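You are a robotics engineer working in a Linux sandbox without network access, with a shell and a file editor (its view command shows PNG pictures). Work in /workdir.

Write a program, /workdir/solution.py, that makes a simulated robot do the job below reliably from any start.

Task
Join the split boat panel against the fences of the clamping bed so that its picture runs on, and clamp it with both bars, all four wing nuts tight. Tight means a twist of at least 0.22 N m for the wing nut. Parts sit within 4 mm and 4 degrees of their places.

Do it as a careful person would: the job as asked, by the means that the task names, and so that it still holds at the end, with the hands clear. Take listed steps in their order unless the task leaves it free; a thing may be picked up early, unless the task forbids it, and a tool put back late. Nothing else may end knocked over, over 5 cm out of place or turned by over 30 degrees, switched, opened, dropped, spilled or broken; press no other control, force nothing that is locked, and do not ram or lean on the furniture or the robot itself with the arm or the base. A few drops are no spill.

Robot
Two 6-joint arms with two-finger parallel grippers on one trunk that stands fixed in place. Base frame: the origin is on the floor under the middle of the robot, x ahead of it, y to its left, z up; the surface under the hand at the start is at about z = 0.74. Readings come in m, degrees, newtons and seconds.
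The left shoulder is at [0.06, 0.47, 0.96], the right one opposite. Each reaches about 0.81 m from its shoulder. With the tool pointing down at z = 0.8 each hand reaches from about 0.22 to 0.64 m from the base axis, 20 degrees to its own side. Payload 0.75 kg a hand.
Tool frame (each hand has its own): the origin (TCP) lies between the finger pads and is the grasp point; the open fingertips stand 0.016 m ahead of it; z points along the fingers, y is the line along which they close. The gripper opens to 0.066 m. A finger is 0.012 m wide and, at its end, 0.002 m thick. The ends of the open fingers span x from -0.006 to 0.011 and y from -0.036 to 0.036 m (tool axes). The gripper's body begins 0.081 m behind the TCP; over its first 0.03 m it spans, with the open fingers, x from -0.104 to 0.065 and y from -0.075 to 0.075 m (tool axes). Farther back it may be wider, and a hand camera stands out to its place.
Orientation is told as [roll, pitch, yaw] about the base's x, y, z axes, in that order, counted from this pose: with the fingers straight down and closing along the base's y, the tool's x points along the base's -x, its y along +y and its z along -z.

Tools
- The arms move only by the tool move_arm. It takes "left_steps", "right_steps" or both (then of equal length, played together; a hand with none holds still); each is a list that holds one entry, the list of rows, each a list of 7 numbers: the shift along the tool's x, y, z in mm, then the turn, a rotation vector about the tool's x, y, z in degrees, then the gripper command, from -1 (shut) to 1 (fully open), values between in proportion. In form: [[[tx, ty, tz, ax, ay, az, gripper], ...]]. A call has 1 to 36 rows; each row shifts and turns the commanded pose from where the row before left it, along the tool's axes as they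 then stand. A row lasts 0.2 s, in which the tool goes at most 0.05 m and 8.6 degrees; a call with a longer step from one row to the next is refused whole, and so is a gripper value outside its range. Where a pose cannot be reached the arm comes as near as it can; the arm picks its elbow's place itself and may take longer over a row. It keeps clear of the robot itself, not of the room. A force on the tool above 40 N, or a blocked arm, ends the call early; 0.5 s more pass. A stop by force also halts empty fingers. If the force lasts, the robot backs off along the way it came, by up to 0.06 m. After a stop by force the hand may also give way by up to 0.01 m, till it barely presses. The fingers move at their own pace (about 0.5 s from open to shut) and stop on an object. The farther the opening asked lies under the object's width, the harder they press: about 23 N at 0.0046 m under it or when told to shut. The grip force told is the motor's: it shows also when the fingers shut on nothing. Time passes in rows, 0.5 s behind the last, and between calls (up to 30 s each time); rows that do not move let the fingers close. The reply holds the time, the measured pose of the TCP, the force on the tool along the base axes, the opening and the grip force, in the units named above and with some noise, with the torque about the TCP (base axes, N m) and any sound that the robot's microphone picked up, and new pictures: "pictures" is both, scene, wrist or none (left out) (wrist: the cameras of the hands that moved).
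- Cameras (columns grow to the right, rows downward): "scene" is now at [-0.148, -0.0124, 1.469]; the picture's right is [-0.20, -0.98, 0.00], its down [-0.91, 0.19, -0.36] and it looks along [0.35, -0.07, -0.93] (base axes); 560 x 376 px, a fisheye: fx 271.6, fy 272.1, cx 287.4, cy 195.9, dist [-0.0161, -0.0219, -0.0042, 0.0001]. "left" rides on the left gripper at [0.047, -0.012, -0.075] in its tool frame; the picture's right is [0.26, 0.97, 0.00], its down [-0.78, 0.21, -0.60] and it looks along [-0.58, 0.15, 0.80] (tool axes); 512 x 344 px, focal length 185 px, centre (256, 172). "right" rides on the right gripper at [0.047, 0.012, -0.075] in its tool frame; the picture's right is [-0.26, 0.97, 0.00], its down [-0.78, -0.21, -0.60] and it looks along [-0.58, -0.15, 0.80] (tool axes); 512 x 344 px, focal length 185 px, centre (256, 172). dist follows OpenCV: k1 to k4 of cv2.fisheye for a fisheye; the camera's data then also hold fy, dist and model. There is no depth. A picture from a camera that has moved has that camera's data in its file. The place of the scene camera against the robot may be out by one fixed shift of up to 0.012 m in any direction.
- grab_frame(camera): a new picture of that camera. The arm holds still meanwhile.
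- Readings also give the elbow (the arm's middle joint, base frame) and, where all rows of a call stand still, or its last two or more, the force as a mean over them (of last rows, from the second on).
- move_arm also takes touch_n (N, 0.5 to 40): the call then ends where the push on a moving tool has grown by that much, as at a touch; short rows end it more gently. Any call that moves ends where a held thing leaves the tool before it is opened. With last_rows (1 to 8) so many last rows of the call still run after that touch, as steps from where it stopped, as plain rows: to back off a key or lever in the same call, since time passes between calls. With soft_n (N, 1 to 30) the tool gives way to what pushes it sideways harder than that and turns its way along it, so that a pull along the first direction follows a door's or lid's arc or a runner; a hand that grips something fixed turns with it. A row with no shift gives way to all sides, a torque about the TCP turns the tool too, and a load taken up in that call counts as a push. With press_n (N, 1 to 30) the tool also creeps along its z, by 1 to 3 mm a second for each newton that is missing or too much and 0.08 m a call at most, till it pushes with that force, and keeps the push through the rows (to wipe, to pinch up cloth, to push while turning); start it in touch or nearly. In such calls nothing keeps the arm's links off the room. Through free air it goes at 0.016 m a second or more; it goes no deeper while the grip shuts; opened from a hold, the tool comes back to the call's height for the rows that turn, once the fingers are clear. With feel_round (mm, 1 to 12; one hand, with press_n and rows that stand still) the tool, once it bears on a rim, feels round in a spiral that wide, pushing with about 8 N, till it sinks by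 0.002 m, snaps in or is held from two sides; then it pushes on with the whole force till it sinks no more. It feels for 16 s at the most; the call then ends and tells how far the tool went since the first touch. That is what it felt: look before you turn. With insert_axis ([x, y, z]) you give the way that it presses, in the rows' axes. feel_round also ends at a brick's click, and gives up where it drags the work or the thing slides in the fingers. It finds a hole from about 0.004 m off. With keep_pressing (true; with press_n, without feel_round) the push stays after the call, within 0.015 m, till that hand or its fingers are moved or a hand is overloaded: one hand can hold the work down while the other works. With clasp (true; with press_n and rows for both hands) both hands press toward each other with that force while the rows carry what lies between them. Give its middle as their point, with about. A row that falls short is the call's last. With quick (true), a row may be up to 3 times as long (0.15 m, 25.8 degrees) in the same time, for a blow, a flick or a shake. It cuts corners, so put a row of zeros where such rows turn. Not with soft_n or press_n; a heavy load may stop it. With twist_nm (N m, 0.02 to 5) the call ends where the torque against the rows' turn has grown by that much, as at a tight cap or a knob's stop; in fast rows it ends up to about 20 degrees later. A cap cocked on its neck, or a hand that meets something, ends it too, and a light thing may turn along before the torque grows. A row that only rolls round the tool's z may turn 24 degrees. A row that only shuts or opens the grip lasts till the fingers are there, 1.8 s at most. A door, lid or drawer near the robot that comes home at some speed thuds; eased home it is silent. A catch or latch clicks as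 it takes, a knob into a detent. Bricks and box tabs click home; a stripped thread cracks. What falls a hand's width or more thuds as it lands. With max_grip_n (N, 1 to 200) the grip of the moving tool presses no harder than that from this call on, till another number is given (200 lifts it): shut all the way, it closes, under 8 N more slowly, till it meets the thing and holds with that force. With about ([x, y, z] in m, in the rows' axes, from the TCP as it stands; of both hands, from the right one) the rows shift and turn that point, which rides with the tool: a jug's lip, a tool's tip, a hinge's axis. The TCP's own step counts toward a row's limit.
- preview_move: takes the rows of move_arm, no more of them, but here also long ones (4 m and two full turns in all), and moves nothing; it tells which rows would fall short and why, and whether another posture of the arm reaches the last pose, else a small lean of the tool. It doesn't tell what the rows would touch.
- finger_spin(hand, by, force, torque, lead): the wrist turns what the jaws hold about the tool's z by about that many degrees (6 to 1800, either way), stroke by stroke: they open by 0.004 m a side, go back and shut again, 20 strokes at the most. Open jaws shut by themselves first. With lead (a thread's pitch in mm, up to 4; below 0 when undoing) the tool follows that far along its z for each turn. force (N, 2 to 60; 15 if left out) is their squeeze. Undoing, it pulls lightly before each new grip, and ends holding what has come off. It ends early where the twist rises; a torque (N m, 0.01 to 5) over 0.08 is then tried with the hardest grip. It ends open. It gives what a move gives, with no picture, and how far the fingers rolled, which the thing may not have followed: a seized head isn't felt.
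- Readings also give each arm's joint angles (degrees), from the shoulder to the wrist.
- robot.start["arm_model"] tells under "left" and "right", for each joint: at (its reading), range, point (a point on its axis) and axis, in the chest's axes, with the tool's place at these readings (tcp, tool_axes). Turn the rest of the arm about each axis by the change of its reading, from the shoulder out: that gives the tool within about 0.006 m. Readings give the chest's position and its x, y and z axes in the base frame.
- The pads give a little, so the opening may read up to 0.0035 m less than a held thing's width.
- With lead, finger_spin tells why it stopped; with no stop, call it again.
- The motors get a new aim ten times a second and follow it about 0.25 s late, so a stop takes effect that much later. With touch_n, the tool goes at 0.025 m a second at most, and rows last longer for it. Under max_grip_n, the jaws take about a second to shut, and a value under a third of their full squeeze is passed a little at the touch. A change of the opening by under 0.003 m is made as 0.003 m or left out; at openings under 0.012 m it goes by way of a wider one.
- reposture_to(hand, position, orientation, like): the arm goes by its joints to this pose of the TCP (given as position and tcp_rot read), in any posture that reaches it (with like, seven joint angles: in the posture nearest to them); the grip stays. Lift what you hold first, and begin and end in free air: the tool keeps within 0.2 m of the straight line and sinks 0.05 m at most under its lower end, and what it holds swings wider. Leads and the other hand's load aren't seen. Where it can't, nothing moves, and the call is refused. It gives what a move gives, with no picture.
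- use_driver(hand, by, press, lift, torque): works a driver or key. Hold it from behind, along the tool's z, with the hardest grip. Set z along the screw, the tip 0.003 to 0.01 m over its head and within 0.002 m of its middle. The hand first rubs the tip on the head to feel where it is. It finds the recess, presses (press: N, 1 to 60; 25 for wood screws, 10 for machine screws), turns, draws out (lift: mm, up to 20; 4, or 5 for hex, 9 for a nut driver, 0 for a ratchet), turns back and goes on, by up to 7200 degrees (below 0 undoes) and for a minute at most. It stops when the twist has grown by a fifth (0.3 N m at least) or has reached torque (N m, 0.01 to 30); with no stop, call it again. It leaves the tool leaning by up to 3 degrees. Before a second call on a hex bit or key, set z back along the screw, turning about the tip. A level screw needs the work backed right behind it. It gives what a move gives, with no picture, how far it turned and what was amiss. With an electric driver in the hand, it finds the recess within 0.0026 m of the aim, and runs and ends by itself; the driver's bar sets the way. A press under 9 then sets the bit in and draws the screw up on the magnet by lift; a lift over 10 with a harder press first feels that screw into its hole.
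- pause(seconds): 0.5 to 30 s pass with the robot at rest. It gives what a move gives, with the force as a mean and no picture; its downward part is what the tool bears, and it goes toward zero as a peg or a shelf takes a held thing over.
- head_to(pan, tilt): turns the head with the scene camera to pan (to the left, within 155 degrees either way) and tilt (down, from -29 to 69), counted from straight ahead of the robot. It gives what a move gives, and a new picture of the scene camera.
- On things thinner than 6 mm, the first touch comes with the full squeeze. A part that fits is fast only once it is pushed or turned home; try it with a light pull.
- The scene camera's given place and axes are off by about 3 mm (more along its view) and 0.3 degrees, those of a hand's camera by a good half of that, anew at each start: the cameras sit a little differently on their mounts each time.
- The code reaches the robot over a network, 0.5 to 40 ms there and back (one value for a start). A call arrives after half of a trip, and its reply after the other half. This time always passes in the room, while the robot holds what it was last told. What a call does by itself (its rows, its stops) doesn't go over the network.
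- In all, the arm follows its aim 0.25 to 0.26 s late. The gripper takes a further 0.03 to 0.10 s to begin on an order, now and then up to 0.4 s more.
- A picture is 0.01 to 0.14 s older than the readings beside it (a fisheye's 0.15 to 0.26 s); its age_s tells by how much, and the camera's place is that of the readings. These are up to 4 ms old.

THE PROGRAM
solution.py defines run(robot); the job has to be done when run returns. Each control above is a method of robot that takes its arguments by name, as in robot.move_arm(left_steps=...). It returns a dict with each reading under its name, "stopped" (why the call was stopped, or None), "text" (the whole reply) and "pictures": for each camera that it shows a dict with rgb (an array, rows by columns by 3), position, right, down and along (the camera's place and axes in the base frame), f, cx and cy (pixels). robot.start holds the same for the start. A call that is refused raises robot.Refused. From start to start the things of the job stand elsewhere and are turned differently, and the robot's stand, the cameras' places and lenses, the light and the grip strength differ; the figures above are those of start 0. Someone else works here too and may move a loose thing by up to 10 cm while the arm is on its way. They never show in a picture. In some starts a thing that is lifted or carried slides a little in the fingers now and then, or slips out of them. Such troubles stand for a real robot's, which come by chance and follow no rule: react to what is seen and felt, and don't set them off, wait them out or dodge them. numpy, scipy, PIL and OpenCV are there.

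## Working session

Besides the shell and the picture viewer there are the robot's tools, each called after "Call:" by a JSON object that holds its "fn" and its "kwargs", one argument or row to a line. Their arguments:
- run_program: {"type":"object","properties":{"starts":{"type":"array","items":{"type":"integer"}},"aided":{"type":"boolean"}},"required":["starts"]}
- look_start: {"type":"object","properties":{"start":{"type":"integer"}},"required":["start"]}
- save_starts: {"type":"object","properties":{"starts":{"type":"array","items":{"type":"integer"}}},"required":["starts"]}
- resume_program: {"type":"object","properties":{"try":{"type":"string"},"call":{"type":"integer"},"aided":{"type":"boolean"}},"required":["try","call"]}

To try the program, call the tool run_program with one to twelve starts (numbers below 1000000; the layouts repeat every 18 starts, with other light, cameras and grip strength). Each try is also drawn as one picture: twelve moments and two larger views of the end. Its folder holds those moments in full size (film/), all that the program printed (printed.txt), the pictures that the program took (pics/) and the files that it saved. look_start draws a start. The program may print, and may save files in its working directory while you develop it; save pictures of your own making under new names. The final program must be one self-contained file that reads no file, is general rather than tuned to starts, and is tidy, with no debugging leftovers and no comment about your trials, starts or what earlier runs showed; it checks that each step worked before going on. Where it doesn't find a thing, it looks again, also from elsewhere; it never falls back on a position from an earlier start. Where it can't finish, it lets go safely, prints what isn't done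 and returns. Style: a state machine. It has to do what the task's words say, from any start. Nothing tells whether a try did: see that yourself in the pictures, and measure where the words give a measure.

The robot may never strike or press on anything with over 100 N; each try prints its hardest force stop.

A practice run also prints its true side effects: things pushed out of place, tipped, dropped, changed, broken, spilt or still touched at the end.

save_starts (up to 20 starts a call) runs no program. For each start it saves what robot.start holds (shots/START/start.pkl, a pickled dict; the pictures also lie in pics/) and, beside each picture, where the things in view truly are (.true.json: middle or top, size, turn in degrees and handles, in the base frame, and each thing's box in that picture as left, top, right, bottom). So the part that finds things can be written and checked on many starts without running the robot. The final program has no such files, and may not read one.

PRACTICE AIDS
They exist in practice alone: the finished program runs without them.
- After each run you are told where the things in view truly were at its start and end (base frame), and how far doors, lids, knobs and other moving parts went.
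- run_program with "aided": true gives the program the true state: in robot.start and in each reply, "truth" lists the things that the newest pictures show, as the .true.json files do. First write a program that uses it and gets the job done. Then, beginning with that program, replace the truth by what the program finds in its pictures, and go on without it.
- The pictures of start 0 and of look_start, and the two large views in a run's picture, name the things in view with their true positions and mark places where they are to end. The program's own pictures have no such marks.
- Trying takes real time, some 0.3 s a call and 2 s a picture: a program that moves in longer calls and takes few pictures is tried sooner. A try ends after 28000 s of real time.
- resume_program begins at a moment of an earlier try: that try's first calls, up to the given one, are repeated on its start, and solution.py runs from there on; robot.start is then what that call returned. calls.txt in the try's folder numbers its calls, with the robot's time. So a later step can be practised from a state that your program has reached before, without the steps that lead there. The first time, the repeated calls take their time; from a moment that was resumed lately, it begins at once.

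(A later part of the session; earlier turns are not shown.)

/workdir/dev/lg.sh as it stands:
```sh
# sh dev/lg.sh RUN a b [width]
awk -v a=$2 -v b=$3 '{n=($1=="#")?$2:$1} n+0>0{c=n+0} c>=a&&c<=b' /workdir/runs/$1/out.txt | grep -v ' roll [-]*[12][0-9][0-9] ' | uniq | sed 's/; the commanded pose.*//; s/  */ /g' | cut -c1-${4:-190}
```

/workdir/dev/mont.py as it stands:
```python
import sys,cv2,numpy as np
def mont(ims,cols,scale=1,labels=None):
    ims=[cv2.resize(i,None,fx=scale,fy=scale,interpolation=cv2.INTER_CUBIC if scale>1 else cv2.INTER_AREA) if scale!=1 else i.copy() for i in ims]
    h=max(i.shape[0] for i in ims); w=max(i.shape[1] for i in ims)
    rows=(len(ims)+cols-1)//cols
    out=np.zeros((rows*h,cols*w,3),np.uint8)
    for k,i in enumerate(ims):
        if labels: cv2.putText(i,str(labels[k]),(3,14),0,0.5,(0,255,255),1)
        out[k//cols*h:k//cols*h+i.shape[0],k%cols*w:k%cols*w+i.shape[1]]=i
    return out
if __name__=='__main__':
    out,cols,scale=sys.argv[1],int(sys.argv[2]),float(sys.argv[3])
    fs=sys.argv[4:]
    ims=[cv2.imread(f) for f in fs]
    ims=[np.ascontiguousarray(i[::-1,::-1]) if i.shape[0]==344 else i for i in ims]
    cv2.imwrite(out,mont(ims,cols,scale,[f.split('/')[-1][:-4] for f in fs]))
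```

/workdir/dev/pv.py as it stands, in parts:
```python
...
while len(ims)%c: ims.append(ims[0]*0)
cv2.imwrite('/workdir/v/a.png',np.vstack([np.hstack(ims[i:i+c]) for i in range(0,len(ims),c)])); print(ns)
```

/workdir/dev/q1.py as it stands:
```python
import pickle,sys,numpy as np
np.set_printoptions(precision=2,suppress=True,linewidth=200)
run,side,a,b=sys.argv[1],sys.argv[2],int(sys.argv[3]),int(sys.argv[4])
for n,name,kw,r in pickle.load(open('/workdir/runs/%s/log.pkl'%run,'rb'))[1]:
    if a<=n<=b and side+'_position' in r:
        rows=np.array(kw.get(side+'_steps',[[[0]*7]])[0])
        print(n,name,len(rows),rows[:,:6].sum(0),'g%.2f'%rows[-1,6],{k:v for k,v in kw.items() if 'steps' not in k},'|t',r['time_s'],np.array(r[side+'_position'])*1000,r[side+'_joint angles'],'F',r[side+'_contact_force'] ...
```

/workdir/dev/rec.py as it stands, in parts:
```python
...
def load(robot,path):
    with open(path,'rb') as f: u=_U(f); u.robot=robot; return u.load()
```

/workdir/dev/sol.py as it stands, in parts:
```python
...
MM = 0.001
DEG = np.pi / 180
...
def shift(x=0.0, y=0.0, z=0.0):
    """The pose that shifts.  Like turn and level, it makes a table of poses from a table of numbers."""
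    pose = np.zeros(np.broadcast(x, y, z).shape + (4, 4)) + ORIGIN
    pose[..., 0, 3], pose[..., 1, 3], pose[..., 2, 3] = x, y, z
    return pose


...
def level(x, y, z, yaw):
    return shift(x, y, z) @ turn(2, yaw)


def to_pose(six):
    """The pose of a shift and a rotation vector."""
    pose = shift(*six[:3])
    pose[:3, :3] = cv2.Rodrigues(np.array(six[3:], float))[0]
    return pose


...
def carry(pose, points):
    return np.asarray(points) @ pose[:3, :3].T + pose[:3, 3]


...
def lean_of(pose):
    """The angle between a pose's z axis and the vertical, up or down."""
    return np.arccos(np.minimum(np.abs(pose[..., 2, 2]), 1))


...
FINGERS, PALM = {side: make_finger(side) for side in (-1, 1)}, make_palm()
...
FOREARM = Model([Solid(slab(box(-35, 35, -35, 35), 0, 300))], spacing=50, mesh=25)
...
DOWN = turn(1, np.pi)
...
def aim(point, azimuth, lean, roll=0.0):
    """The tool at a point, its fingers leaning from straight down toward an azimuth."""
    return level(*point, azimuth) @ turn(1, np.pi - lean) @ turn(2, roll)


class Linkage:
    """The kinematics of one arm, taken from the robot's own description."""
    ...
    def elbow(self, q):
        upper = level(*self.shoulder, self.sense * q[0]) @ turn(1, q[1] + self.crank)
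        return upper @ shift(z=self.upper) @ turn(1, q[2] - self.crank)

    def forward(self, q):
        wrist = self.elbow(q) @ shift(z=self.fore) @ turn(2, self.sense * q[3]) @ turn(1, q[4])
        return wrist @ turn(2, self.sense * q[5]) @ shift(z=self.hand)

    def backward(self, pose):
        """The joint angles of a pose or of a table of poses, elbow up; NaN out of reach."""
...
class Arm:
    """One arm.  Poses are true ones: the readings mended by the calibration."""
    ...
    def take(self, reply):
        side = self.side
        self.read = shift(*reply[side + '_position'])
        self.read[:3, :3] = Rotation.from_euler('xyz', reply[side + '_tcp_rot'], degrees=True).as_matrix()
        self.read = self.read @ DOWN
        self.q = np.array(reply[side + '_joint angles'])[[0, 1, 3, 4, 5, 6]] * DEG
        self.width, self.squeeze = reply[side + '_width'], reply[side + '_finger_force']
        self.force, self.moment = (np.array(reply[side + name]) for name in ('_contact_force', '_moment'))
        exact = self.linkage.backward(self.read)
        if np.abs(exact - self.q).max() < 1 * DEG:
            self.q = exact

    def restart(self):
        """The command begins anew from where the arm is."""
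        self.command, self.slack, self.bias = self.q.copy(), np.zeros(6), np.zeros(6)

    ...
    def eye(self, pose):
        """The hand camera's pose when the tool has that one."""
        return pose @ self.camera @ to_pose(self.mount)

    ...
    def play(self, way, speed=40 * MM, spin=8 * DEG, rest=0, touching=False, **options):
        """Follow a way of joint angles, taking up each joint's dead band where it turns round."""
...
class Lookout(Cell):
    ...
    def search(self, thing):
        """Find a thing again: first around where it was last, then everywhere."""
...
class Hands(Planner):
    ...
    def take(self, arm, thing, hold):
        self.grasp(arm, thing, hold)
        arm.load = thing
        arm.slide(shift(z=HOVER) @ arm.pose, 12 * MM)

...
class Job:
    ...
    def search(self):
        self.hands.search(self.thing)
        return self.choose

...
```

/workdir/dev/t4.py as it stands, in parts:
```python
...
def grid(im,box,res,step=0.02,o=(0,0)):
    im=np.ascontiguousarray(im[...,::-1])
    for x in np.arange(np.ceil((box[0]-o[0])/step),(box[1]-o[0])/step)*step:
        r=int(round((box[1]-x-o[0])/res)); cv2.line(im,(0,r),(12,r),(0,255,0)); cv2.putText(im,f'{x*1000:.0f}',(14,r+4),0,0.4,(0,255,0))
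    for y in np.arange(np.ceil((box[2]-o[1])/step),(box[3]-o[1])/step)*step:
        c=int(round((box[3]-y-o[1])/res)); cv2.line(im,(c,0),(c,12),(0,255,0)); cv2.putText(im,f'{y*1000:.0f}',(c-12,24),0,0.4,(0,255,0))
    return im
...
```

```bash
cd /workdir; cat > dev/map1.py <<'E'
from dbg import *
import pickle,re,collections
out,start=pickle.load(open('/workdir/runs/034_start69/map.pkl','rb'))
L=dict(l=Linkage(start,'left'),r=Linkage(start,'right'))
np.set_printoptions(precision=0,suppress=True,linewidth=200)
print(collections.Counter(re.sub(r'[-\d.]+','',t.split('(')[-1].split(';')[0]) for s,qs,t in out))
def pts(s,q):
    tool=L[s].forward(q); parts=[*((m,tool@shift(y=sd*.033)) for sd,m in FINGERS.items()),(PALM,tool),(FOREARM,L[s].elbow(q))]
    return [carry(p,m.skin) for m,p in parts]
rows=[]
for s,qs,t in out:
    m=re.search(r'\(row (\d+): the arm would meet',t)
    if m:
        k=int(m.group(1)); q=qs[k]; P=np.concatenate(pts(s,q)[:3]); low=P[P[:,0]<.25]
        rows.append((k,s,q/DEG,L[s].forward(q)[:3,3]/MM,lean_of(L[s].forward(q))/DEG,P[P[:,0].argmin()]/MM,P[P[:,2].argmin()]/MM))
print(len(rows))
for r in sorted(rows,key=lambda r:r[3][0])[::3]: print(*r[:4],'%d'%r[4],*r[5:])
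E
cd dev; python3 map1.py
```

```text
Counter({'every row is in reach': 534, "row : the arm would meet the robot's body": 166})
166
32 l [ 67.  11. 122.  20.  35.  42.] [174. 104. 851.] 17 [109. 115. 928.] [179. 130. 826.]
28 l [ 92.  14. 126. -47.  60. 148.] [177. 166. 853.] 39 [  6. 159. 998.] [169. 194. 830.]
34 r [ 57. -12. 153.  13.  22. -10.] [ 180. -253.  844.] 18 [  95. -268.  945.] [ 204. -274.  824.]
32 r [76. 47. 59.  5. 68. 93.] [182.  84. 838.] 7 [114.  75. 912.] [172.  54. 820.]
21 r [ 71. -18. 156. -31.  56.  -4.] [ 183. -369.  861.] 26 [  76. -284. 1039.] [ 158. -378.  837.]
28 r [ 76.  43.  67.   1.  65. -14.] [186.  62. 838.] 5 [114.  26. 943.] [153.  55. 822.]
36 l [-17.  39. 131.  15.  69. 123.] [189. 458. 761.] 60 [174. 430. 778.] [190. 472. 723.]
30 r [ 56.  54.  73.  62.  78. -61.] [191.  39. 810.] 60 [157.  31. 825.] [202.  41. 772.]
36 r [ 51.  10. 150. 124.  38.  13.] [ 192. -146.  841.] 52 [ 118. -201.  903.] [ 188. -288.  816.]
29 l [  89.   54.   62.  -61.   44. -104.] [ 193. -177.  839.] 52 [ 27. -71. 945.] [ 84. -87. 813.]
35 r [ 80.  41.  69. -14.  66.  47.] [194.  55. 847.] 13 [ 101.   50. 1051.] [171.  76. 826.]
31 r [ 67.  63.  48.  67.  48. -87.] [196. 208. 833.] 59 [157. 168. 871.] [261. 134. 809.]
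26 l [ 75.  18. 115. -18.  15. 137.] [197.  17. 854.] 32 [107.  93. 915.] [179.  28. 824.]
33 r [ 53.  19. 130.  -8.  66.  50.] [ 200. -327.  805.] 34 [ 148. -273.  873.] [ 190. -306.  776.]
30 r [  63.   16.  122.   10.   40. -146.] [ 200. -153.  810.] 6 [ 103. -177.  913.] [ 219. -179.  791.]
28 r [ 78.  19. 111. -23.  41.  32.] [202. -69. 844.] 18 [ 97. -71. 925.] [175. -58. 821.]
19 l [ 68.  -2. 139. -20.  40.  27.] [203. 237. 848.] 13 [105. 218. 936.] [175. 226. 826.]
31 l [  62.   12.  131.   -0.   35. -105.] [204. 197. 802.] 2 [ 95. 201. 896.] [196. 229. 785.]
22 l [  58.    9.  138.  -22.   71. -135.] [205. 372. 846.] 41 [101. 330. 936.] [198. 357. 812.]
27 l [ 64.  12. 121.   4.  45.  13.] [206. 150. 838.] 3 [136. 127. 920.] [224. 178. 820.]
29 l [  38.    9.  137.   39.   47. -125.] [207. 240. 822.] 28 [163. 217. 956.] [231. 219. 802.]
33 l [ 84.  32.  93. -42.  46.  51.] [208. -20. 841.] 32 [  63.   32. 1003.] [187. -33. 812.]
29 l [ 56.  46.  78.  29.  89. 149.] [209.  76. 813.] 43 [174.  70. 823.] [223.  78. 779.]
34 l [ 91.  65.  42. -53.  78. 107.] [ 209. -120.  818.] 50 [  20. -144.  935.] [216. -88. 799.]
33 l [66. 35. 99. 73. 25. 99.] [211. -68. 825.] 44 [147.   4. 877.] [241. -77. 806.]
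36 r [  65.   18.  118.    4.   38. -162.] [ 211. -119.  817.] 6 [ 120. -187.  904.] [ 234. -141.  798.]
31 r [ 32.  17. 141. -23.  66.  -1.] [ 212. -459.  812.] 45 [ 168. -381.  876.] [ 181. -449.  796.]
10 l [ -78.  -13.  167.   79.   37. -102.] [213. 612. 844.] 40 [ 40. 589. 984.] [199. 632. 814.]
33 l [  75.   38.   88.  -19.   91. -122.] [216. 141. 833.] 41 [ 96. 100. 900.] [216. 125. 799.]
31 r [  75.   33.   94.  -12.   30. -152.] [218.  38. 814.] 23 [122.  19. 903.] [248.  24. 799.]
22 l [-22.  -2. 162.  60.  57. -14.] [218. 377. 851.] 49 [134. 465. 905.] [193. 376. 825.]
34 r [ 49.  11. 137.  39.  27. 137.] [ 220. -201.  798.] 19 [ 153. -212.  886.] [ 245. -213.  775.]
20 r [  79.   14.  149. -141.   50.   89.] [ 223. -124.  864.] 64 [  55. -252.  940.] [ 220. -130.  825.]
30 l [ 91.  47.  79. -66.  68.  77.] [223. -50. 842.] 58 [ 15. -31. 921.] [213. -70. 809.]
36 r [ 66.  25. 109.   8.  34. 104.] [226. -68. 803.] 12 [ 155. -122.  901.] [203. -88. 783.]
30 l [ 68.  19. 118.  -6.  21. 159.] [226.  70. 818.] 21 [134.  85. 912.] [197.  68. 797.]
13 r [-28. -29. 167.  -3.  16. -36.] [ 228. -563.  847.] 25 [ 115. -494. 1027.] [ 222. -537.  821.]
35 l [  57.   -7.  172. -159.   35.  100.] [230. 284. 847.] 49 [ 70. 375. 974.] [216. 293. 811.]
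17 l [ 27. -30. 162. -15.  34. -74.] [233. 416. 859.] 17 [127. 417. 940.] [208. 428. 836.]
34 l [ 72.  25. 117. -29.  65. 141.] [236. 217. 809.] 34 [131. 111. 976.] [262. 198. 789.]
34 l [ 72.  56.  65.  16.  22. -29.] [ 242. -168.  771.] 38 [ 160. -126.  866.] [ 210. -172.  751.]
30 l [ 52.   8. 143.  -5.  15.  -8.] [245. 241. 792.] 14 [152. 252. 885.] [215. 232. 772.]
15 r [ 34. -31. 167. -55.  40. 140.] [ 250. -469.  871.] 36 [ 104. -395. 1024.] [ 228. -483.  843.]
35 l [ 68.  28. 113. -24.  31.  -6.] [253. 100. 774.] 15 [153.  86. 860.] [226. 110. 749.]
33 l [ 84.  48.  76. -62.  50. 100.] [255. -88. 816.] 48 [ 69. -51. 936.] [ 248. -119.  797.]
15 r [ 42.  -9. 169. -83.  44. 123.] [ 259. -476.  841.] 44 [ 102. -416.  989.] [ 268. -452.  813.]
29 l [ 45.   1. 156. -63.  24. -82.] [267. 365. 802.] 24 [126. 338. 885.] [270. 334. 782.]
21 r [-25.  -8. 163.  79.  19. -24.] [ 276. -501.  815.] 27 [ 146. -510.  998.] [ 254. -506.  786.]
7 l [-43.  16. 148.  59.  59. 101.] [282. 477. 821.] 51 [149. 560. 878.] [278. 491. 785.]
11 r [  54.  -12.  170. -120.   41.  -37.] [ 286. -357.  873.] 54 [  84. -367.  970.] [ 148. -381.  841.]
36 r [ -5.  -4. 157.  79.  39. 100.] [ 296. -365.  849.] 42 [ 162. -424.  929.] [ 306. -382.  818.]
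10 r [ 66.   6. 153. -98.  51. -49.] [ 306. -293.  863.] 56 [ 100. -275.  949.] [ 169. -313.  828.]
27 r [ 11.  31. 149. 117.  64.  85.] [ 313. -258.  802.] 64 [ 187. -363.  832.] [ 311. -264.  764.]
25 r [ 72.  28. 116. -67.  55. -89.] [ 323. -148.  824.] 49 [ 132. -108.  935.] [ 318. -121.  797.]
10 l [ 32.  -7. 161. -98.  42. -84.] [327. 461. 867.] 50 [150. 374. 974.] [326. 437. 837.]
34 r [  75.   48.   99. -101.   50.   12.] [339.  -9. 768.] 62 [132. -68. 833.] [292. -45. 734.]
```

```bash
cd /workdir; cat > dev/map2.py <<'E'
from dbg import *
import pickle,re,collections
out,start=pickle.load(open('/workdir/runs/034_start69/map.pkl','rb'))
L=dict(l=Linkage(start,'left'),r=Linkage(start,'right'))
np.set_printoptions(precision=0,suppress=True,linewidth=200)
def pts(s,q):
    tool=L[s].forward(q); parts=[*((m,tool@shift(y=sd*.033)) for sd,m in FINGERS.items()),(PALM,tool)]
    return np.concatenate([carry(p,m.skin) for m,p in parts])
bad,ok=[],[]
for s,qs,t in out:
    m=re.search(r'\(row (\d+): the arm would meet',t)
    if m:
        k=int(m.group(1)); bad.append((s,qs[k],pts(s,qs[k])))
        if k>13: ok.append((s,qs[k-1],pts(s,qs[k-1])))
    else: ok.append((s,qs[-1],pts(s,qs[-1])))
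def dist(P,X0,Z0):
    d=np.c_[P[:,0]-X0,P[:,2]-Z0]; return (np.linalg.norm(np.maximum(d,0),axis=1)+np.minimum(d.max(1),0)).min()
for X0 in (.17,.18,.19,.2,.21,.22):
  for Z0 in (.79,.8,.81,.82,.83):
    b=np.array([dist(P,X0,Z0) for s,q,P in bad if q[2]<145*DEG]); o=np.array([dist(P,X0,Z0) for s,q,P in ok])
    th=np.arange(-.03,.06,.001); e=[(b>t).sum()+(o<t).sum() for t in th]; k=np.argmin(e)
    print(X0,Z0,'th %.3f'%th[k],e[k],np.percentile(b,[10,50,90,100])/MM)
pickle.dump((bad,ok),open('/tmp/bo.pkl','wb'))
E
cd dev; python3 map2.py
```

```text
0.17 0.79 th 0.021 101 [13. 28. 36. 40.]
0.17 0.8 th 0.016 92 [ 9. 19. 26. 30.]
0.17 0.81 th 0.012 73 [ 3. 11. 17. 22.]
0.17 0.82 th 0.006 60 [-2.  4.  9. 17.]
0.17 0.83 th -0.001 75 [-9. -0.  3. 13.]
0.18 0.79 th -0.004 103 [ 6. 24. 36. 40.]
0.18 0.8 th 0.009 101 [ 1. 16. 26. 30.]
0.18 0.81 th 0.002 92 [-2.  7. 16. 20.]
0.18 0.82 th -0.001 78 [-7. -0.  6. 10.]
0.18 0.83 th -0.004 55 [-12.  -6.  -3.   4.]
0.19 0.79 th -0.030 104 [ 0. 22. 35. 40.]
0.19 0.8 th -0.014 103 [-4. 12. 26. 30.]
0.19 0.81 th -0.003 99 [-9.  3. 16. 20.]
0.19 0.82 th -0.008 93 [-12.  -4.   6.  10.]
0.19 0.83 th -0.011 78 [-17. -10.  -4.  -0.]
0.2 0.79 th -0.030 104 [-5. 20. 35. 40.]
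0.2 0.8 th -0.030 104 [-10.  11.  25.  30.]
0.2 0.81 th -0.024 103 [-14.   1.  16.  20.]
0.2 0.82 th -0.013 99 [-19.  -7.   6.  10.]
0.2 0.83 th -0.018 93 [-22. -14.  -4.  -0.]
0.21 0.79 th -0.030 104 [-10.  19.  35.  40.]
0.21 0.8 th -0.030 105 [-15.  10.  25.  30.]
0.21 0.81 th -0.029 104 [-20.   0.  15.  20.]
0.21 0.82 th -0.026 104 [-24.  -9.   6.  10.]
0.21 0.83 th -0.023 99 [-29. -17.  -4.  -0.]
0.22 0.79 th -0.030 107 [-11.  18.  34.  40.]
0.22 0.8 th -0.030 109 [-20.   9.  24.  30.]
0.22 0.81 th -0.030 106 [-25.  -0.  15.  20.]
0.22 0.82 th -0.029 111 [-30. -10.   5.  10.]
0.22 0.83 th -0.029 109 [-34. -19.  -4.  -0.]
```

```bash
cd /workdir; cat > dev/map3.py <<'E'
from dbg import *
import pickle
np.set_printoptions(precision=0,suppress=True,linewidth=200)
bad,ok=pickle.load(open('/tmp/bo.pkl','rb'))
def dist(P,X0,Z0):
    d=np.c_[P[:,0]-X0,P[:,2]-Z0]; return (np.linalg.norm(np.maximum(d,0),axis=1)+np.minimum(d.max(1),0)).min()
res=[]
for X0 in np.arange(.13,.2,.005):
  for Z0 in np.arange(.81,.9,.005):
    b=np.array([dist(P,X0,Z0) for s,q,P in bad if q[2]<145*DEG]); o=np.array([dist(P,X0,Z0) for s,q,P in ok])
    th=np.arange(-.03,.06,.001); e=[(b>t).sum()+(o<t).sum() for t in th]; k=np.argmin(e)
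    res.append((e[k],X0,Z0,th[k],np.percentile(b,[10,50,90,100])/MM))
res.sort(key=lambda r:r[0])
for r in res[:8]: print(r)
_,X0,Z0,t,_=res[0]
for s,q,P in bad:
    if dist(P,X0,Z0)>t+.003: print(s,q/DEG,'%.0f'%(dist(P,X0,Z0)/MM))
print(sorted([(round(q[2]/DEG),round(dist(P,X0,Z0)/MM)) for s,q,P in ok if q[2]>150*DEG]))
E
cd dev; python3 map3.py
```

```text
(np.int64(51), np.float64(0.17500000000000004), np.float64(0.8300000000000001), np.float64(-0.0009999999999999731), array([-11.,  -3.,  -1.,   8.]))
(np.int64(51), np.float64(0.18000000000000005), np.float64(0.8350000000000001), np.float64(-0.005999999999999978), array([-16.,  -8.,  -6.,   2.]))
(np.int64(51), np.float64(0.18500000000000005), np.float64(0.8400000000000001), np.float64(-0.010999999999999982), array([-21., -13., -11.,  -3.]))
(np.int64(51), np.float64(0.19000000000000006), np.float64(0.8450000000000001), np.float64(-0.015999999999999986), array([-26., -18., -16.,  -8.]))
(np.int64(51), np.float64(0.19500000000000006), np.float64(0.8500000000000001), np.float64(-0.02099999999999999), array([-31., -23., -21., -13.]))
(np.int64(51), np.float64(0.20000000000000007), np.float64(0.8550000000000001), np.float64(-0.025999999999999995), array([-36., -28., -26., -18.]))
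(np.int64(54), np.float64(0.17000000000000004), np.float64(0.8250000000000001), np.float64(0.004000000000000031), array([-6.,  2.,  5., 15.]))
(np.int64(55), np.float64(0.17500000000000004), np.float64(0.8250000000000001), np.float64(0.0010000000000000286), array([-7., -1.,  2., 11.]))
l [-22.  -2. 162.  60.  57. -14.] 7
l [-17.   5. 151.  27.  25. 120.] 32
r [ 45.  -0. 160. 139.  30. -69.] 2
l [  -4.  -12.  157.   -5.   14. -167.] 56
r [ -39.   25.  165.  127.   75. -101.] 34
r [ 71. -18. 156. -31.  56.  -4.] 7
l [ 45.   1. 156. -63.  24. -82.] 16
r [ -27.   19.  173.  160.   78. -127.] 21
r [  8.  -7. 158. -24.  24. 167.] 21
l [ 51. -18. 166. -49.  41. -68.] 20
r [ 16. -15. 158. -27.  43. -62.] 8
r [  26.    9.  148.  -35.   49. -122.] 47
r [ 19. -22. 163. -34.  37.  56.] 37
l [-34. -12. 157.  74.  47.  71.] 44
r [-31. -30. 168.  43.  20. -85.] 46
r [ -4.  29. 167. 157.  63. 120.] 6
r [-25.  -8. 163.  79.  19. -24.] 22
l [  43.   -1.  160. -106.   16.  -42.] 10
r [ 34. -31. 167. -55.  40. 140.] 39
r [ 59.  19. 135. -84.  34. -14.] 8
r [ 17.  -7. 149.  -3.  56.  74.] 3
l [ 32.  -7. 161. -98.  42. -84.] 34
l [ 27. -30. 162. -15.  34. -74.] 25
r [ -5.  -4. 157.  79.  39. 100.] 40
r [ -1.  17. 151.  78.  55.  69.] 3
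r [  20.  -17.  154.    3.   46. -117.] 8
l [ 18. -22. 161.  38.  35.  45.] 4
r [  61.    9.  157. -132.   56.   24.] 5
r [ 49.  -9. 154. -33.  54.   9.] 3
r [ 11.  31. 149. 117.  64.  85.] 12
r [-28. -29. 167.  -3.  16. -36.] 31
l [-43.  16. 148.  59.  59. 101.] 23
r [-14. -50. 162.  -4.  48. -72.] 41
l [ 28.  -6. 174. 164.  36.  78.] 3
r [ 35. -43. 167. -32.  44.  88.] 34
r [ 42.  -9. 169. -83.  44. 123.] 11
r [  54.  -12.  170. -120.   41.  -37.] 11
[(150, 24), (151, 11), (151, 18), (151, 34), (152, 1), (152, 16), (152, 27), (152, 82), (153, 4), (153, 26), (153, 46), (154, -1), (154, 6), (154, 11), (154, 14), (154, 21), (154, 42), (154, 47), (155, 21), (155, 53), (156, 0), (156, 9), (156, 18), (157, -10), (157, 2), (157, 32), (157, 42), (157, 47), (157, 57), (158, 10), (158, 24), (158, 48), (158, 82), (159, 24), (160, 5), (160, 12), (161, 0), (161, 7), (161, 50), (162, 4), (162, 10), (162, 27), (162, 28), (162, 43), (163, 2), (163, 4), (163, 25), (163, 39), (163, 39), (164, -1), (164, 30), (165, -7), (165, 36), (167, 0), (167, 9), (167, 36), (167, 41), (168, 48), (169, 13), (172, 1), (173, 23), (175, 0)]
```

```bash
cd /workdir; cat > solution.py <<'E'
import sys; sys.path.insert(0,'/workdir/dev')
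import dev,re
from dev import *
def run(robot):
    arms=dict(l=Arm(robot,'left'),r=Arm(robot,'right'))
    for a in arms.values():
        a.play([a.linkage.backward(aim(a.linkage.shoulder + (0.3, 0, 0.05), 0, 0))],rest=1)
    robot.head_to(pan=0,tilt=45)
    L={x[0]:x for x in pickle.load(open('/workdir/runs/031_start69/log.pkl','rb'))[1]}
    arm=arms['l']; q=np.array((51.3,36.3,90.3,-5.7,74.5,147.8))*DEG
    for g in (0.041,0.):
        arm.opening=g
        arm.play([q-np.eye(6)[1]*15*DEG]); arm.play([q+np.eye(6)[1]*1*DEG]); arm.play([q],rest=1)
        for n in (270,272,273):
            rows=np.array(L[n][2]['left_steps']); rows[...,6]=2*g/.066-1
            r=robot.move_arm(left_steps=rows.tolist()); print(n,r['left_position'],r['left_joint angles'],[(k,v) for k,v in r.items() if 'reach' in k])
        arm.take(r); arm.restart(); arm.play([arm.q-np.eye(6)[1]*15*DEG])
E
cat > /tmp/g.py <<'E'
import sys; sys.path.insert(0,'/workdir/dev')
from dbg import *
import pickle
out,start=pickle.load(open('/workdir/runs/034_start69/map.pkl','rb'))
L=dict(l=Linkage(start,'left'),r=Linkage(start,'right'))
def pts(s,q):
    tool=L[s].forward(q); parts=[*((m,tool@shift(y=sd*.033)) for sd,m in FINGERS.items()),(PALM,tool)]
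    return np.concatenate([carry(p,m.skin) for m,p in parts])
def dist(P,X0=.175,Z0=.83):
    d=np.c_[P[:,0]-X0,P[:,2]-Z0]; g=(np.linalg.norm(np.maximum(d,0),axis=1)+np.minimum(d.max(1),0)); return g.min()/MM,P[g.argmin()]
for s,q in (('l',(72.1,48.2,76.7,-42.3,76.6,-56.2)),('l',(71.9,51.6,75.9,-43.1,76.8,-56.9)),('r',(72.9,60.8,45.8,1.8,54.4,139.5)),('l',(84.4,12.7,130.7,-52.9,51.8,-89.1))): print(dist(pts(s,np.array(q)*DEG)))
E
python3 /tmp/g.py
```

```text
(np.float64(6.992674809536051), array([ 0.18, -0.01,  0.83]))
(np.float64(7.602075313889844), array([0.18, 0.  , 0.81]))
(np.float64(1.916466770598202), array([0.18, 0.13, 0.83]))
(np.float64(0.6354058880431168), array([0.17, 0.15, 0.83]))
```

Call:
{"fn": "run_program", "kwargs": {
  "starts": [69]
}}

```text
start 69: the program ran to its end; ended at 40 s after 17 calls; force stops 0; side effects: none; picture: runs/035_start69/film.png
truly, at the start (base frame, m): sun piece middle [0.585, -0.505, 0.762], turned 4.0 degrees; red sail piece middle [0.478, 0.066, 0.762], turned -90.0 degrees; white sail piece middle [0.421, -0.395, 0.762], turned 23.0 degrees; sprig piece middle [0.576, 0.172, 0.762], turned -108.0 degrees; clamping bar middle [0.319, 0.087, 0.762], turned 91.0 degrees; clamping bar middle [0.318, -0.305, 0.762], turned -90.0 degrees; wing nut middle [0.475, 0.27, 0.75], turned -169.0 degrees; wing nut middle [0.532, -0.367, 0.761], turned 41.0 degrees; wing nut middle [0.401, 0.218, 0.761], turned -31.0 degrees; wing nut middle [0.412, -0.535, 0.761], turned -179.0 degrees; clamping bed middle [0.473, -0.145, 0.786], turned -90.0 degrees; clamp work board middle [0.443, -0.145, 0.749], turned -90.0 degrees; clamp leaflet middle [0.742, -0.125, 0.873], turned -82.0 degrees
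truly, at the end (base frame, m): sun piece middle [0.585, -0.505, 0.762], turned 4.0 degrees; red sail piece middle [0.478, 0.066, 0.762], turned -90.0 degrees; white sail piece middle [0.421, -0.395, 0.762], turned 23.0 degrees; sprig piece middle [0.576, 0.172, 0.762], turned -108.0 degrees; clamping bar middle [0.305, 0.083, 0.762], turned 95.0 degrees; clamping bar middle [0.318, -0.305, 0.762], turned -90.0 degrees; wing nut middle [0.532, -0.367, 0.761], turned 41.0 degrees; wing nut middle [0.401, 0.218, 0.761], turned -31.0 degrees; wing nut middle [0.412, -0.535, 0.761], turned -179.0 degrees; clamp work board middle [0.443, -0.145, 0.749], turned -90.0 degrees; clamping bed middle [0.473, -0.145, 0.786], turned -90.0 degrees; blue work t-shirt middle [0.482, 0.402, 0.784], its own corners (two of the hem, then the upper outer ends) [[0.576, 0.41, 0.744], [0.472, 0.383, 0.742], [0.563, 0.531, 0.752], [0.551, 0.343, 0.741]], the middle of its top edge [0.372, 0.434, 0.744], 12% lying open; clamp leaflet middle [0.742, -0.125, 0.873], turned -82.0 degrees
270 [0.3264, 0.071, 0.7992] [72.0, 48.2, 0.0, 77.0, -42.1, 77.1, -55.5] []
272 [0.3268, 0.0709, 0.7978] [72.0, 48.3, 0.0, 77.0, -42.2, 76.9, -55.7] [('left hand out of reach, approached as far as the arm can', "row 1 (row 1: the arm would meet the robot's body; short by 0.009 m and 1.0 degrees)")]
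273 [0.3272, 0.0698, 0.7974] [72.0, 48.3, 0.0, 77.1, -42.2, 76.5, -55.8] [('left hand out of reach, approached as far as the arm can', "row 1 (row 1: the arm would meet the robot's body; short by 0.008 m and 1.0 degrees)")]
270 [0.325, 0.068, 0.803] [72.3, 48.0, 0.0, 76.4, -41.9, 77.6, -54.2] []
272 [0.325, 0.068, 0.803] [72.3, 48.0, 0.0, 76.4, -41.9, 77.6, -54.2] [('left hand out of reach, approached as far as the arm can', "row 1 (row 1: the arm would meet the robot's body; short by 0.012 m and 1.0 degrees)")]
273 [0.3251, 0.068, 0.803] [72.3, 48.0, 0.0, 76.4, -41.9, 77.6, -54.2] [('left hand out of reach, approached as far as the arm can', "row 1 (row 1: the arm would meet the robot's body; short by 0.008 m and 1.0 degrees)")]
```

```bash
cd /workdir; python3 dev/q1.py 031_start57 right 657 665 | cut -c1-230; sh dev/lg.sh 031_start57 655 666; python3 dev/q1.py 031_start68 left 66 74 | cut -c1-230;python3 dev/q1.py 031_start68 right 66 74 | cut -c1-230; sh dev/lg.sh 031_start68 64 75;  sh dev/lg.sh 031_start61 1083 1089
```

```text
657 move_arm 1 [0 0 0 0 0 0] g0.00 {} |t 1095.5 [ 360.4 -471.7 1014.3] [-1.0, -10.8, 0.0, 110.7, 1.0, 79.3, 0.8] F [10.7, -0.5, 2.0] w 0.0282 
659 move_arm 1 [0 0 0 0 0 0] g0.00 {} |t 1098.9 [ 360.4 -471.7 1014.3] [-1.0, -10.8, 0.0, 110.7, 1.0, 79.3, 0.8] F [10.2, -0.9, 2.5] w 0.0282 
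660 move_arm 1 [0 0 0 0 0 0] g0.00 {} |t 1099.8 [ 360.4 -471.7 1014.3] [-1.0, -10.8, 0.0, 110.7, 1.0, 79.3, 0.8] F [11.0, 0.0, 1.3] w 0.0282 
661 move_arm 1 [0 0 0 0 0 0] g0.00 {} |t 1100.8 [ 360.4 -471.7 1014.3] [-1.0, -10.8, 0.0, 110.7, 1.0, 79.3, 0.8] F [10.2, -0.4, 1.5] w 0.0282 
662 move_arm 1 [0 0 0 0 0 0] g0.00 {} |t 1102.1 [ 360.4 -471.7 1014.3] [-1.0, -10.8, 0.0, 110.7, 1.0, 79.3, 0.8] F [10.8, -0.5, 2.7] w 0.0282 
663 move_arm 1 [0 0 0 0 0 0] g0.00 {} |t 1103.0 [ 360.4 -471.7 1014.3] [-1.0, -10.8, 0.0, 110.7, 1.0, 79.3, 0.8] F [10.7, -0.1, 2.3] w 0.0282 
664 move_arm 1 [0 0 0 0 0 0] g0.00 {} |t 1103.9 [ 360.4 -471.7 1014.2] [-1.0, -10.8, 0.0, 110.7, 1.0, 79.3, 0.8] F [10.6, -0.5, 3.2] w 0.0282 
665 move_arm 1 [0 0 0 0 0 0] g0.00 {} |t 1105.0 [ 360.4 -471.7 1014.2] [-1.0, -10.8, 0.0, 110.7, 1.0, 79.3, 0.8] F [9.9, -0.5, 1.7] w 0.0282 
 655 1089 TURNED (-55, -115) 12
 658 1096 register [-1.02 -0.08 -0.69 -0.01 0.34 -0.06] s0.66 n238
 658 1096 wings (-54.9,114.2,64.4|179.7/0.8) s0.93 lean 0 left TRUE (-55,115,72|180/0) (-56,-115,72|-127/0) (-69,384,9|-100/90) (-133,-392,9|23/90)
 661 1101 settle [-0.54 -0.48 -0.86] 0.2
Trouble: the left hand is held up.
 664 1104 recover s0.93 n95
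66 move_arm 1 [0 0 0 0 0 0] g0.00 {} |t 140.9 [ 359.   471.4 1013.2] [-0.6, -11.0, 0.0, 111.1, 0.5, 79.2, 28.4] F [10.2, -0.9, 2.3] w 0.066 
67 move_arm 1 [0 0 0 0 0 0] g0.00 {} |t 144.3 [ 359.   471.5 1013.2] [-0.6, -11.0, 0.0, 111.1, 0.5, 79.2, 28.4] F [10.4, 0.1, 2.9] w 0.066 
69 move_arm 1 [0 0 0 0 0 0] g0.00 {} |t 145.6 [ 359.   471.5 1013.2] [-0.6, -11.0, 0.0, 111.1, 0.5, 79.2, 28.4] F [9.7, -0.8, 2.1] w 0.066 
70 move_arm 1 [0 0 0 0 0 0] g0.00 {} |t 146.5 [ 359.   471.5 1013.2] [-0.6, -11.0, 0.0, 111.1, 0.5, 79.2, 28.4] F [9.3, -0.4, 2.4] w 0.066 
71 move_arm 1 [0 0 0 0 0 0] g0.00 {} |t 147.4 [ 359.   471.5 1013.2] [-0.6, -11.0, 0.0, 111.1, 0.5, 79.2, 28.4] F [9.9, 0.1, 2.5] w 0.066 
72 move_arm 1 [0 0 0 0 0 0] g0.00 {} |t 148.3 [ 359.   471.5 1013.2] [-0.6, -11.0, 0.0, 111.1, 0.5, 79.2, 28.4] F [10.8, -0.4, 1.6] w 0.066 
73 move_arm 1 [0 0 0 0 0 0] g0.00 {} |t 149.2 [ 358.9  471.5 1013.2] [-0.6, -11.0, 0.0, 111.1, 0.5, 79.2, 28.4] F [10.6, -0.6, 1.6] w 0.066 
74 move_arm 1 [0 0 0 0 0 0] g0.00 {} |t 156.5 [ 358.9  471.5 1013.2] [-0.6, -11.0, 0.0, 111.1, 0.5, 79.2, 28.4] F [10.5, -1.0, 0.7] w 0.066 
66 move_arm 3 [ 23.17  -3.69 -41.28   0.59   1.77   0.12] g-1.00 {} |t 140.9 [ 505.4 -336.1  804.3] [18.8, 25.9, 0.0, 109.4, -11.5, 24.8, -150.6] F [-2.4, -1.6, -7.3] w 0.0411 
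67 move_arm 14 [ -17.96 -324.85    7.      0.1    -2.68   -1.35] g-1.00 {} |t 144.3 [499.1 -13.8 821.3] [50.5, 59.1, 0.0, 41.2, -15.4, 66.0, -125.1] F [-15.1, -18.1, 2.0] w 0.0408 
69 move_arm 3 [-9.49 -1.67 16.76  0.41  0.32 -0.28] g-1.00 {} |t 145.6 [499.   -8.3 808.7] [50.8, 60.2, 0.0, 41.8, -15.7, 63.4, -124.3] F [3.8, 4.5, 2.9] w 0.0408 
70 move_arm 2 [  9.17  -3.67 -18.35   1.47   1.35   0.42] g-1.00 {} |t 146.5 [497.  -11.1 800.6] [50.8, 60.2, 0.0, 43.2, -16.0, 62.4, -124.3] F [15.6, 19.4, -4.4] w 0.0408 
71 move_arm 2 [ 4.39 -3.54 -7.4   0.66  0.33  0.7 ] g-1.00 {} |t 147.4 [496.7  -9.9 803.5] [50.9, 60.0, 0.0, 43.0, -15.9, 62.7, -123.8] F [-2.5, -4.7, -7.5] w 0.0408 
72 move_arm 2 [-13.74   9.64  29.45  -1.78  -1.23  -0.74] g-1.00 {} |t 148.3 [496.8 -10.6 794.7] [50.8, 60.1, 0.0, 44.7, -16.2, 60.6, -123.1] F [8.5, 12.1, 1.6] w 0.0408 
73 move_arm 2 [ 3.33 -2.96 -4.5   0.27  0.   -0.26] g-1.00 {} |t 149.2 [498.8  -8.  804.9] [50.8, 60.3, 0.0, 42.3, -15.9, 62.6, -124.2] F [-15.7, -19.2, 0.0] w 0.0408 
74 move_arm 29 [266.9   69.24  26.84 -35.77   9.2  163.1 ] g-1.00 {} |t 156.5 [ 507.1 -334.7  806.1] [15.7, 47.8, 0.0, 66.6, 2.6, 85.7, -0.3] F [-15.7, -4.7, 2.0] w 0.0408 
 64 138 settle [-0.81 -0.06 0.24] 0.2
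 68 144 register [ 0.11 0.07 -0.86 -0.22 0.11 0.04] s0.74 n252
 68 144 grip change [-3.95 -0.34 1.2 -0.22 -1.72 -0.47] s0.68 n271 w 40.8 (-3.4,32.5,57.1|-0.5/1.0) TRUE (-3,29,58|-91/1)
 71 147 settle [-0.95 -0.32 -2.45] 0.3
Trouble: the right hand is held up.
 73 149 recover s0.68 n271
 75 158 settle [1.56 1.6 0.79] 0.2
 # 1085 stopped in row 17 (right hand): the torque grew by the amount asked
Trouble: the right hand is held up.
1088 1691 recover s0.48 n59
```

```bash
cd /workdir; cat > dev/lead.py <<'E'
from dbg import *
import pickle,glob
from scipy.spatial.transform import Rotation as R
np.set_printoptions(precision=2,suppress=True,linewidth=200)
_,start=pickle.load(open('/workdir/runs/034_start69/map.pkl','rb'))
LK={s:Linkage(start,s) for s in('left','right')}
def read(r,s):
    p=shift(*r[s+'_position']); p[:3,:3]=R.from_euler('xyz',r[s+'_tcp_rot'],degrees=True).as_matrix(); return p@DOWN
def series(run,s):
    "n, commanded joints per row, measured joints, after a stop (where the command is known)"
    log=pickle.load(open('/workdir/runs/%s/log.pkl'%run,'rb'))[1]; cmd=None; out=[]; L=LK[s]
    for n,name,kw,r in log:
        if name!='move_arm' or s+'_steps' not in kw: continue
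        q=L.backward(read(r,s))
        if any('out of reach' in k for k in r): cmd=None; continue
        if r['stopped']: cmd=read(r,s); out.append((n,None,q,r)); continue
        if cmd is None: continue
        qs=[L.backward(cmd)]
        for row in kw[s+'_steps'][0]:
            cmd=cmd@to_pose(np.r_[np.array(row[:3])*MM,np.array(row[3:6])*DEG]); qs.append(L.backward(cmd))
        out.append((n,np.array(qs),q,r))
    return out
def series0(run,s):
    log=pickle.load(open('/workdir/runs/%s/log.pkl'%run,'rb'))[1]
    st=pickle.load(open('/workdir/shots/%s/start.pkl'%run.split('start')[1],'rb'))
    cmd=read(st,s); out=[]; L=LK[s]
    for n,name,kw,r in log:
        if name!='move_arm' or s+'_steps' not in kw: continue
        q=L.backward(read(r,s))
        if any('out of reach' in k for k in r): break
        if r['stopped']: cmd=read(r,s); out.append((n,None,q,r)); continue
        qs=[L.backward(cmd)]
        for row in kw[s+'_steps'][0]:
            cmd=cmd@to_pose(np.r_[np.array(row[:3])*MM,np.array(row[3:6])*DEG]); qs.append(L.backward(cmd))
        out.append((n,np.array(qs),q,r))
    return out
E
ls shots | tr '\n' ' '
```

```text
0 1 10 11 12 13 14 15 16 17 2 3 4 5 6 7 8 9 
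```

Call:
{"fn": "save_starts", "kwargs": {
  "starts": [55,57,59,61,68]
}}

```text
shots/55: start.pkl, pics/000_scene.true.json, pics/000_right.true.json, pics/000_left.true.json
shots/57: start.pkl, pics/000_scene.true.json, pics/000_right.true.json, pics/000_left.true.json
shots/59: start.pkl, pics/000_scene.true.json, pics/000_right.true.json, pics/000_left.true.json
shots/61: start.pkl, pics/000_scene.true.json, pics/000_right.true.json, pics/000_left.true.json
shots/68: start.pkl, pics/000_scene.true.json, pics/000_right.true.json, pics/000_left.true.json
```

```bash
cd /workdir/dev; cat > lead1.py <<'E'
from lead import *
for run,s,a,b in (('031_start68','right',58,76),('031_start57','left',657,666),('031_start61','right',1083,1090)):
    prev=None
    for n,qs,q,r in series0(run,s):
        if a<=n<=b:
            if qs is None: print(n,'stop',q/DEG)
            else: print(n,len(qs)-1,'q',q[:3]/DEG,'dq',(q-prev)[:5]/DEG,'dcmd',(qs[-1]-qs[0])[:5]/DEG,'lead',(qs[-1]-q)[:5]/DEG)
        prev=q
E
python3 lead1.py
```

```text
59 14 q [  1.     8.76 104.38] dq [ 10.32 -14.02  16.55 -14.84   2.88] dcmd [ 10.5  -16.1   18.16 -14.97   2.96] lead [ 0.52 -1.5   0.52 -1.48 -0.05]
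61 28 q [ 20.15  20.74 113.34] dq [ 19.15  11.99   8.96 -13.18 -38.14] dcmd [ 18.66  14.25   8.72 -13.31 -38.27] lead [ 0.03  0.76  0.28 -1.61 -0.19]
63 4 q [ 19.3   26.59 111.42] dq [-0.85  5.85 -1.92 -1.7  -3.61] dcmd [-1.15  5.86 -2.72 -2.23 -3.71] lead [-0.27  0.78 -0.52 -2.14 -0.29]
64 3 q [ 18.91  29.62 110.03] dq [-0.39  3.03 -1.39 -1.02 -1.92] dcmd [-0.34  3.16 -1.56 -1.48 -1.86] lead [-0.22  0.91 -0.69 -2.6  -0.23]
65 1 q [ 18.79  29.82 109.65] dq [-0.12  0.2  -0.38  0.22  0.15] dcmd [0. 0. 0. 0. 0.] lead [-0.1   0.71 -0.31 -2.82 -0.39]
66 3 q [ 18.79  25.86 109.4 ] dq [ 0.   -3.96 -0.25  1.45  4.27] dcmd [ 0.   -6.07 -0.68  2.87  4.73] lead [-0.1  -1.39 -0.74 -1.4   0.07]
67 14 q [50.48 59.08 41.32] dq [ 31.69  33.22 -68.08  -3.89  41.11] dcmd [ 32.06  35.25 -68.39  -2.78  41.12] lead [ 0.26  0.64 -1.06 -0.29  0.08]
69 3 q [50.81 60.18 41.78] dq [ 0.33  1.1   0.46 -0.35 -2.56] dcmd [ 0.37  0.72  2.36 -0.53 -3.38] lead [ 0.3   0.26  0.84 -0.47 -0.74]
70 2 q [50.81 60.12 43.43] dq [ 0.01 -0.06  1.64 -0.26 -1.07] dcmd [ 0.04 -2.48  1.3  -0.18 -0.82] lead [ 0.33 -2.17  0.5  -0.39 -0.49]
71 2 q [50.88 59.98 43.15] dq [ 0.07 -0.14 -0.28  0.11  0.28] dcmd [ 0.03 -0.32 -0.95  0.28  0.49] lead [ 0.29 -2.35 -0.17 -0.23 -0.28]
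72 2 q [50.86 60.16 44.58] dq [-0.02  0.19  1.44 -0.39 -1.93] dcmd [-0.25  2.64  0.86 -0.4  -1.26] lead [ 0.07  0.1  -0.75 -0.24  0.38]
73 2 q [50.85 60.23 42.47] dq [-0.01  0.06 -2.11  0.35  1.77] dcmd [-0.    0.35 -1.78  0.38  1.15] lead [ 0.08  0.39 -0.42 -0.2  -0.24]
74 29 q [15.73 47.75 66.69] dq [-35.12 -12.48  24.22  18.49  23.08] dcmd [-35.2  -12.51  24.31  17.92  23.1 ] lead [ 0.    0.37 -0.33 -0.78 -0.22]
75 3 q [15.71 49.58 66.74] dq [-0.01  1.83  0.05 -0.47 -1.79] dcmd [-0.16  1.56  1.38 -0.63 -2.18] lead [-0.15  0.1   0.99 -0.95 -0.62]
76 2 q [15.66 50.16 67.98] dq [-0.05  0.58  1.24 -0.04 -1.73] dcmd [-0.15  0.66  0.78 -0.   -1.39] lead [-0.25  0.18  0.53 -0.91 -0.28]
657 14 q [44.96 52.17 42.24] dq [ 45.48  64.07 -69.37  -0.02   5.95] dcmd [ 44.79  64.78 -70.06   0.42   6.82] lead [-0.23  0.96 -1.79 -0.89  1.23]
659 12 q [43.88 52.04 41.91] dq [-1.08 -0.13 -0.34  0.36  0.45] dcmd [-1.25 -2.96  1.52  0.48 -0.66] lead [-0.4  -1.88  0.07 -0.76  0.12]
660 2 q [43.99 51.8  44.17] dq [ 0.11 -0.24  2.27 -0.05 -2.51] dcmd [ 0.31 -0.51  2.33  0.12 -2.66] lead [-0.2  -2.15  0.14 -0.59 -0.03]
661 2 q [43.98 51.68 44.12] dq [-0.01 -0.12 -0.06  0.28  0.19] dcmd [-0.24 -0.27  0.07  0.17  0.33] lead [-0.43 -2.3   0.27 -0.7   0.12]
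662 4 q [43.92 52.35 47.56] dq [-0.06  0.67  3.45 -0.24 -4.83] dcmd [-0.    3.42  3.47 -0.31 -5.15] lead [-0.37  0.46  0.29 -0.78 -0.2 ]
663 2 q [43.94 53.13 47.7 ] dq [ 0.03  0.78  0.14  0.04 -0.15] dcmd [ 0.21  0.66 -0.    0.32 -0.08] lead [-0.18  0.33  0.15 -0.49 -0.13]
664 2 q [43.92 52.98 46.41] dq [-0.02 -0.15 -1.29  0.32  0.61] dcmd [ 0.   -2.23 -0.57  0.08  0.31] lead [-0.16 -1.75  0.86 -0.73 -0.43]
665 3 q [43.93 52.29 43.2 ] dq [ 0.01 -0.69 -3.21  0.01  4.96] dcmd [ 0.   -1.53 -3.84  0.    5.35] lead [-0.17 -2.59  0.23 -0.74 -0.05]
666 14 q [ -0.43 -12.23 112.94] dq [-44.35 -64.52  69.75  -1.53  -5.7 ] dcmd [-44.1  -62.53  68.44  -2.12  -5.27] lead [ 0.08 -0.59 -1.07 -1.33  0.38]
1083 1 q [34.55 56.36 40.93] dq [-0.01  0.03 -0.    0.04 -0.12] dcmd [ 0.12 -1.05  0.3   0.1  -0.12] lead [-0.08 -0.29  0.39 -0.33  0.52]
1084 1 q [34.67 56.26 40.89] dq [ 0.12 -0.11 -0.04  0.15 -0.32] dcmd [0. 0. 0. 0. 0.] lead [-0.2  -0.18  0.43 -0.49  0.84]
1085 stop [34.14 56.01 41.    0.89 69.    8.46]
1086 2 q [34.24 54.98 43.41] dq [ 0.1  -1.03  2.41 -0.24 -2.26] dcmd [ 0.74 -1.73  3.06 -0.26 -2.18] lead [ 0.64 -0.7   0.64 -0.02  0.08]
1087 2 q [34.47 54.95 43.55] dq [ 0.23 -0.03  0.14 -0.65 -0.13] dcmd [0.52 2.45 0.33 0.28 0.44] lead [0.93 1.78 0.83 0.91 0.66]
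1088 2 q [34.46 54.93 43.64] dq [-0.01 -0.03  0.09  0.11 -0.08] dcmd [0.29 0.38 0.2  0.73 0.33] lead [1.23 2.19 0.94 1.53 1.07]
1089 3 q [34.85 52.92 45.83] dq [ 0.4  -2.01  2.18  1.07  3.17] dcmd [ 0.11 -6.35  1.63  0.    2.62] lead [ 0.95 -2.15  0.39  0.45  0.52]
1090 14 q [ -0.07 -11.56 111.47] dq [-34.92 -64.48  65.64   0.27   9.16] dcmd [-35.11 -63.14  65.22  -1.38   9.48] lead [ 0.76 -0.82 -0.03 -1.2   0.84]
```

```bash
cd /workdir/dev; cat > lead2.py <<'E'
from lead import *
import matplotlib; matplotlib.use('Agg'); import matplotlib.pyplot as plt
fig,ax=plt.subplots(4,6,figsize=(18,11)); k=0; ALL={}
for run in ('031_start55','031_start59','031_start61'):
  for s in('left','right'):
    prev=None; D=[]
    for n,qs,q,r in series0(run,s):
        if qs is not None and prev is not None:
            d=np.diff(qs,axis=0); last=np.array([ (lambda x:x[-1] if len(x) else 0)(c[np.abs(c)>.1*DEG]) for c in d.T])
            L=LK[s]; e=L.elbow(q); w=(e@shift(z=L.fore))[:3,3]; t=L.forward(q)[:3,3]; az=level(0,0,0,L.sense*q[0])[:3,0]
            er,wr,tr=[(p-L.shoulder)@az for p in (e[:3,3],w,t)]
            D.append(np.r_[(qs[-1]-q)/DEG,(q-prev)/DEG,last/DEG,er,wr,tr,r[s+'_finger_force'],len(d),n])
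        prev=q
    D=np.array(D); ALL[run,s]=D
    for row,(j,x) in enumerate(((1,.35*D[:,18]+.5*D[:,19]+.15*D[:,20]),(2,.8*D[:,19]+.2*D[:,20]-D[:,18]),(0,D[:,19]),(4,D[:,20]-D[:,19]))):
        for sg,c in((1,'r'),(-1,'b')):
            m=(sg*D[:,6+j]>.4)&(sg*D[:,12+j]>0); ax[row,k].plot(x[m],D[m,j],c+'.',ms=3)
        ax[row,k].set_ylim(-3.5,3.5); ax[row,k].grid(); ax[row,k].set_title('%s %s j%d'%(run[-2:],s,j))
    k+=1
plt.tight_layout(); plt.savefig('/workdir/v/a.png',dpi=80); pickle.dump(ALL,open('/tmp/leads.pkl','wb'))
E
python3 lead2.py
```

```text
Traceback (most recent call last):
  File "/workdir/dev/lead2.py", line 2, in <module>
    import matplotlib; matplotlib.use('Agg'); import matplotlib.pyplot as plt
    ^^^^^^^^^^^^^^^^^
ModuleNotFoundError: No module named 'matplotlib'
```

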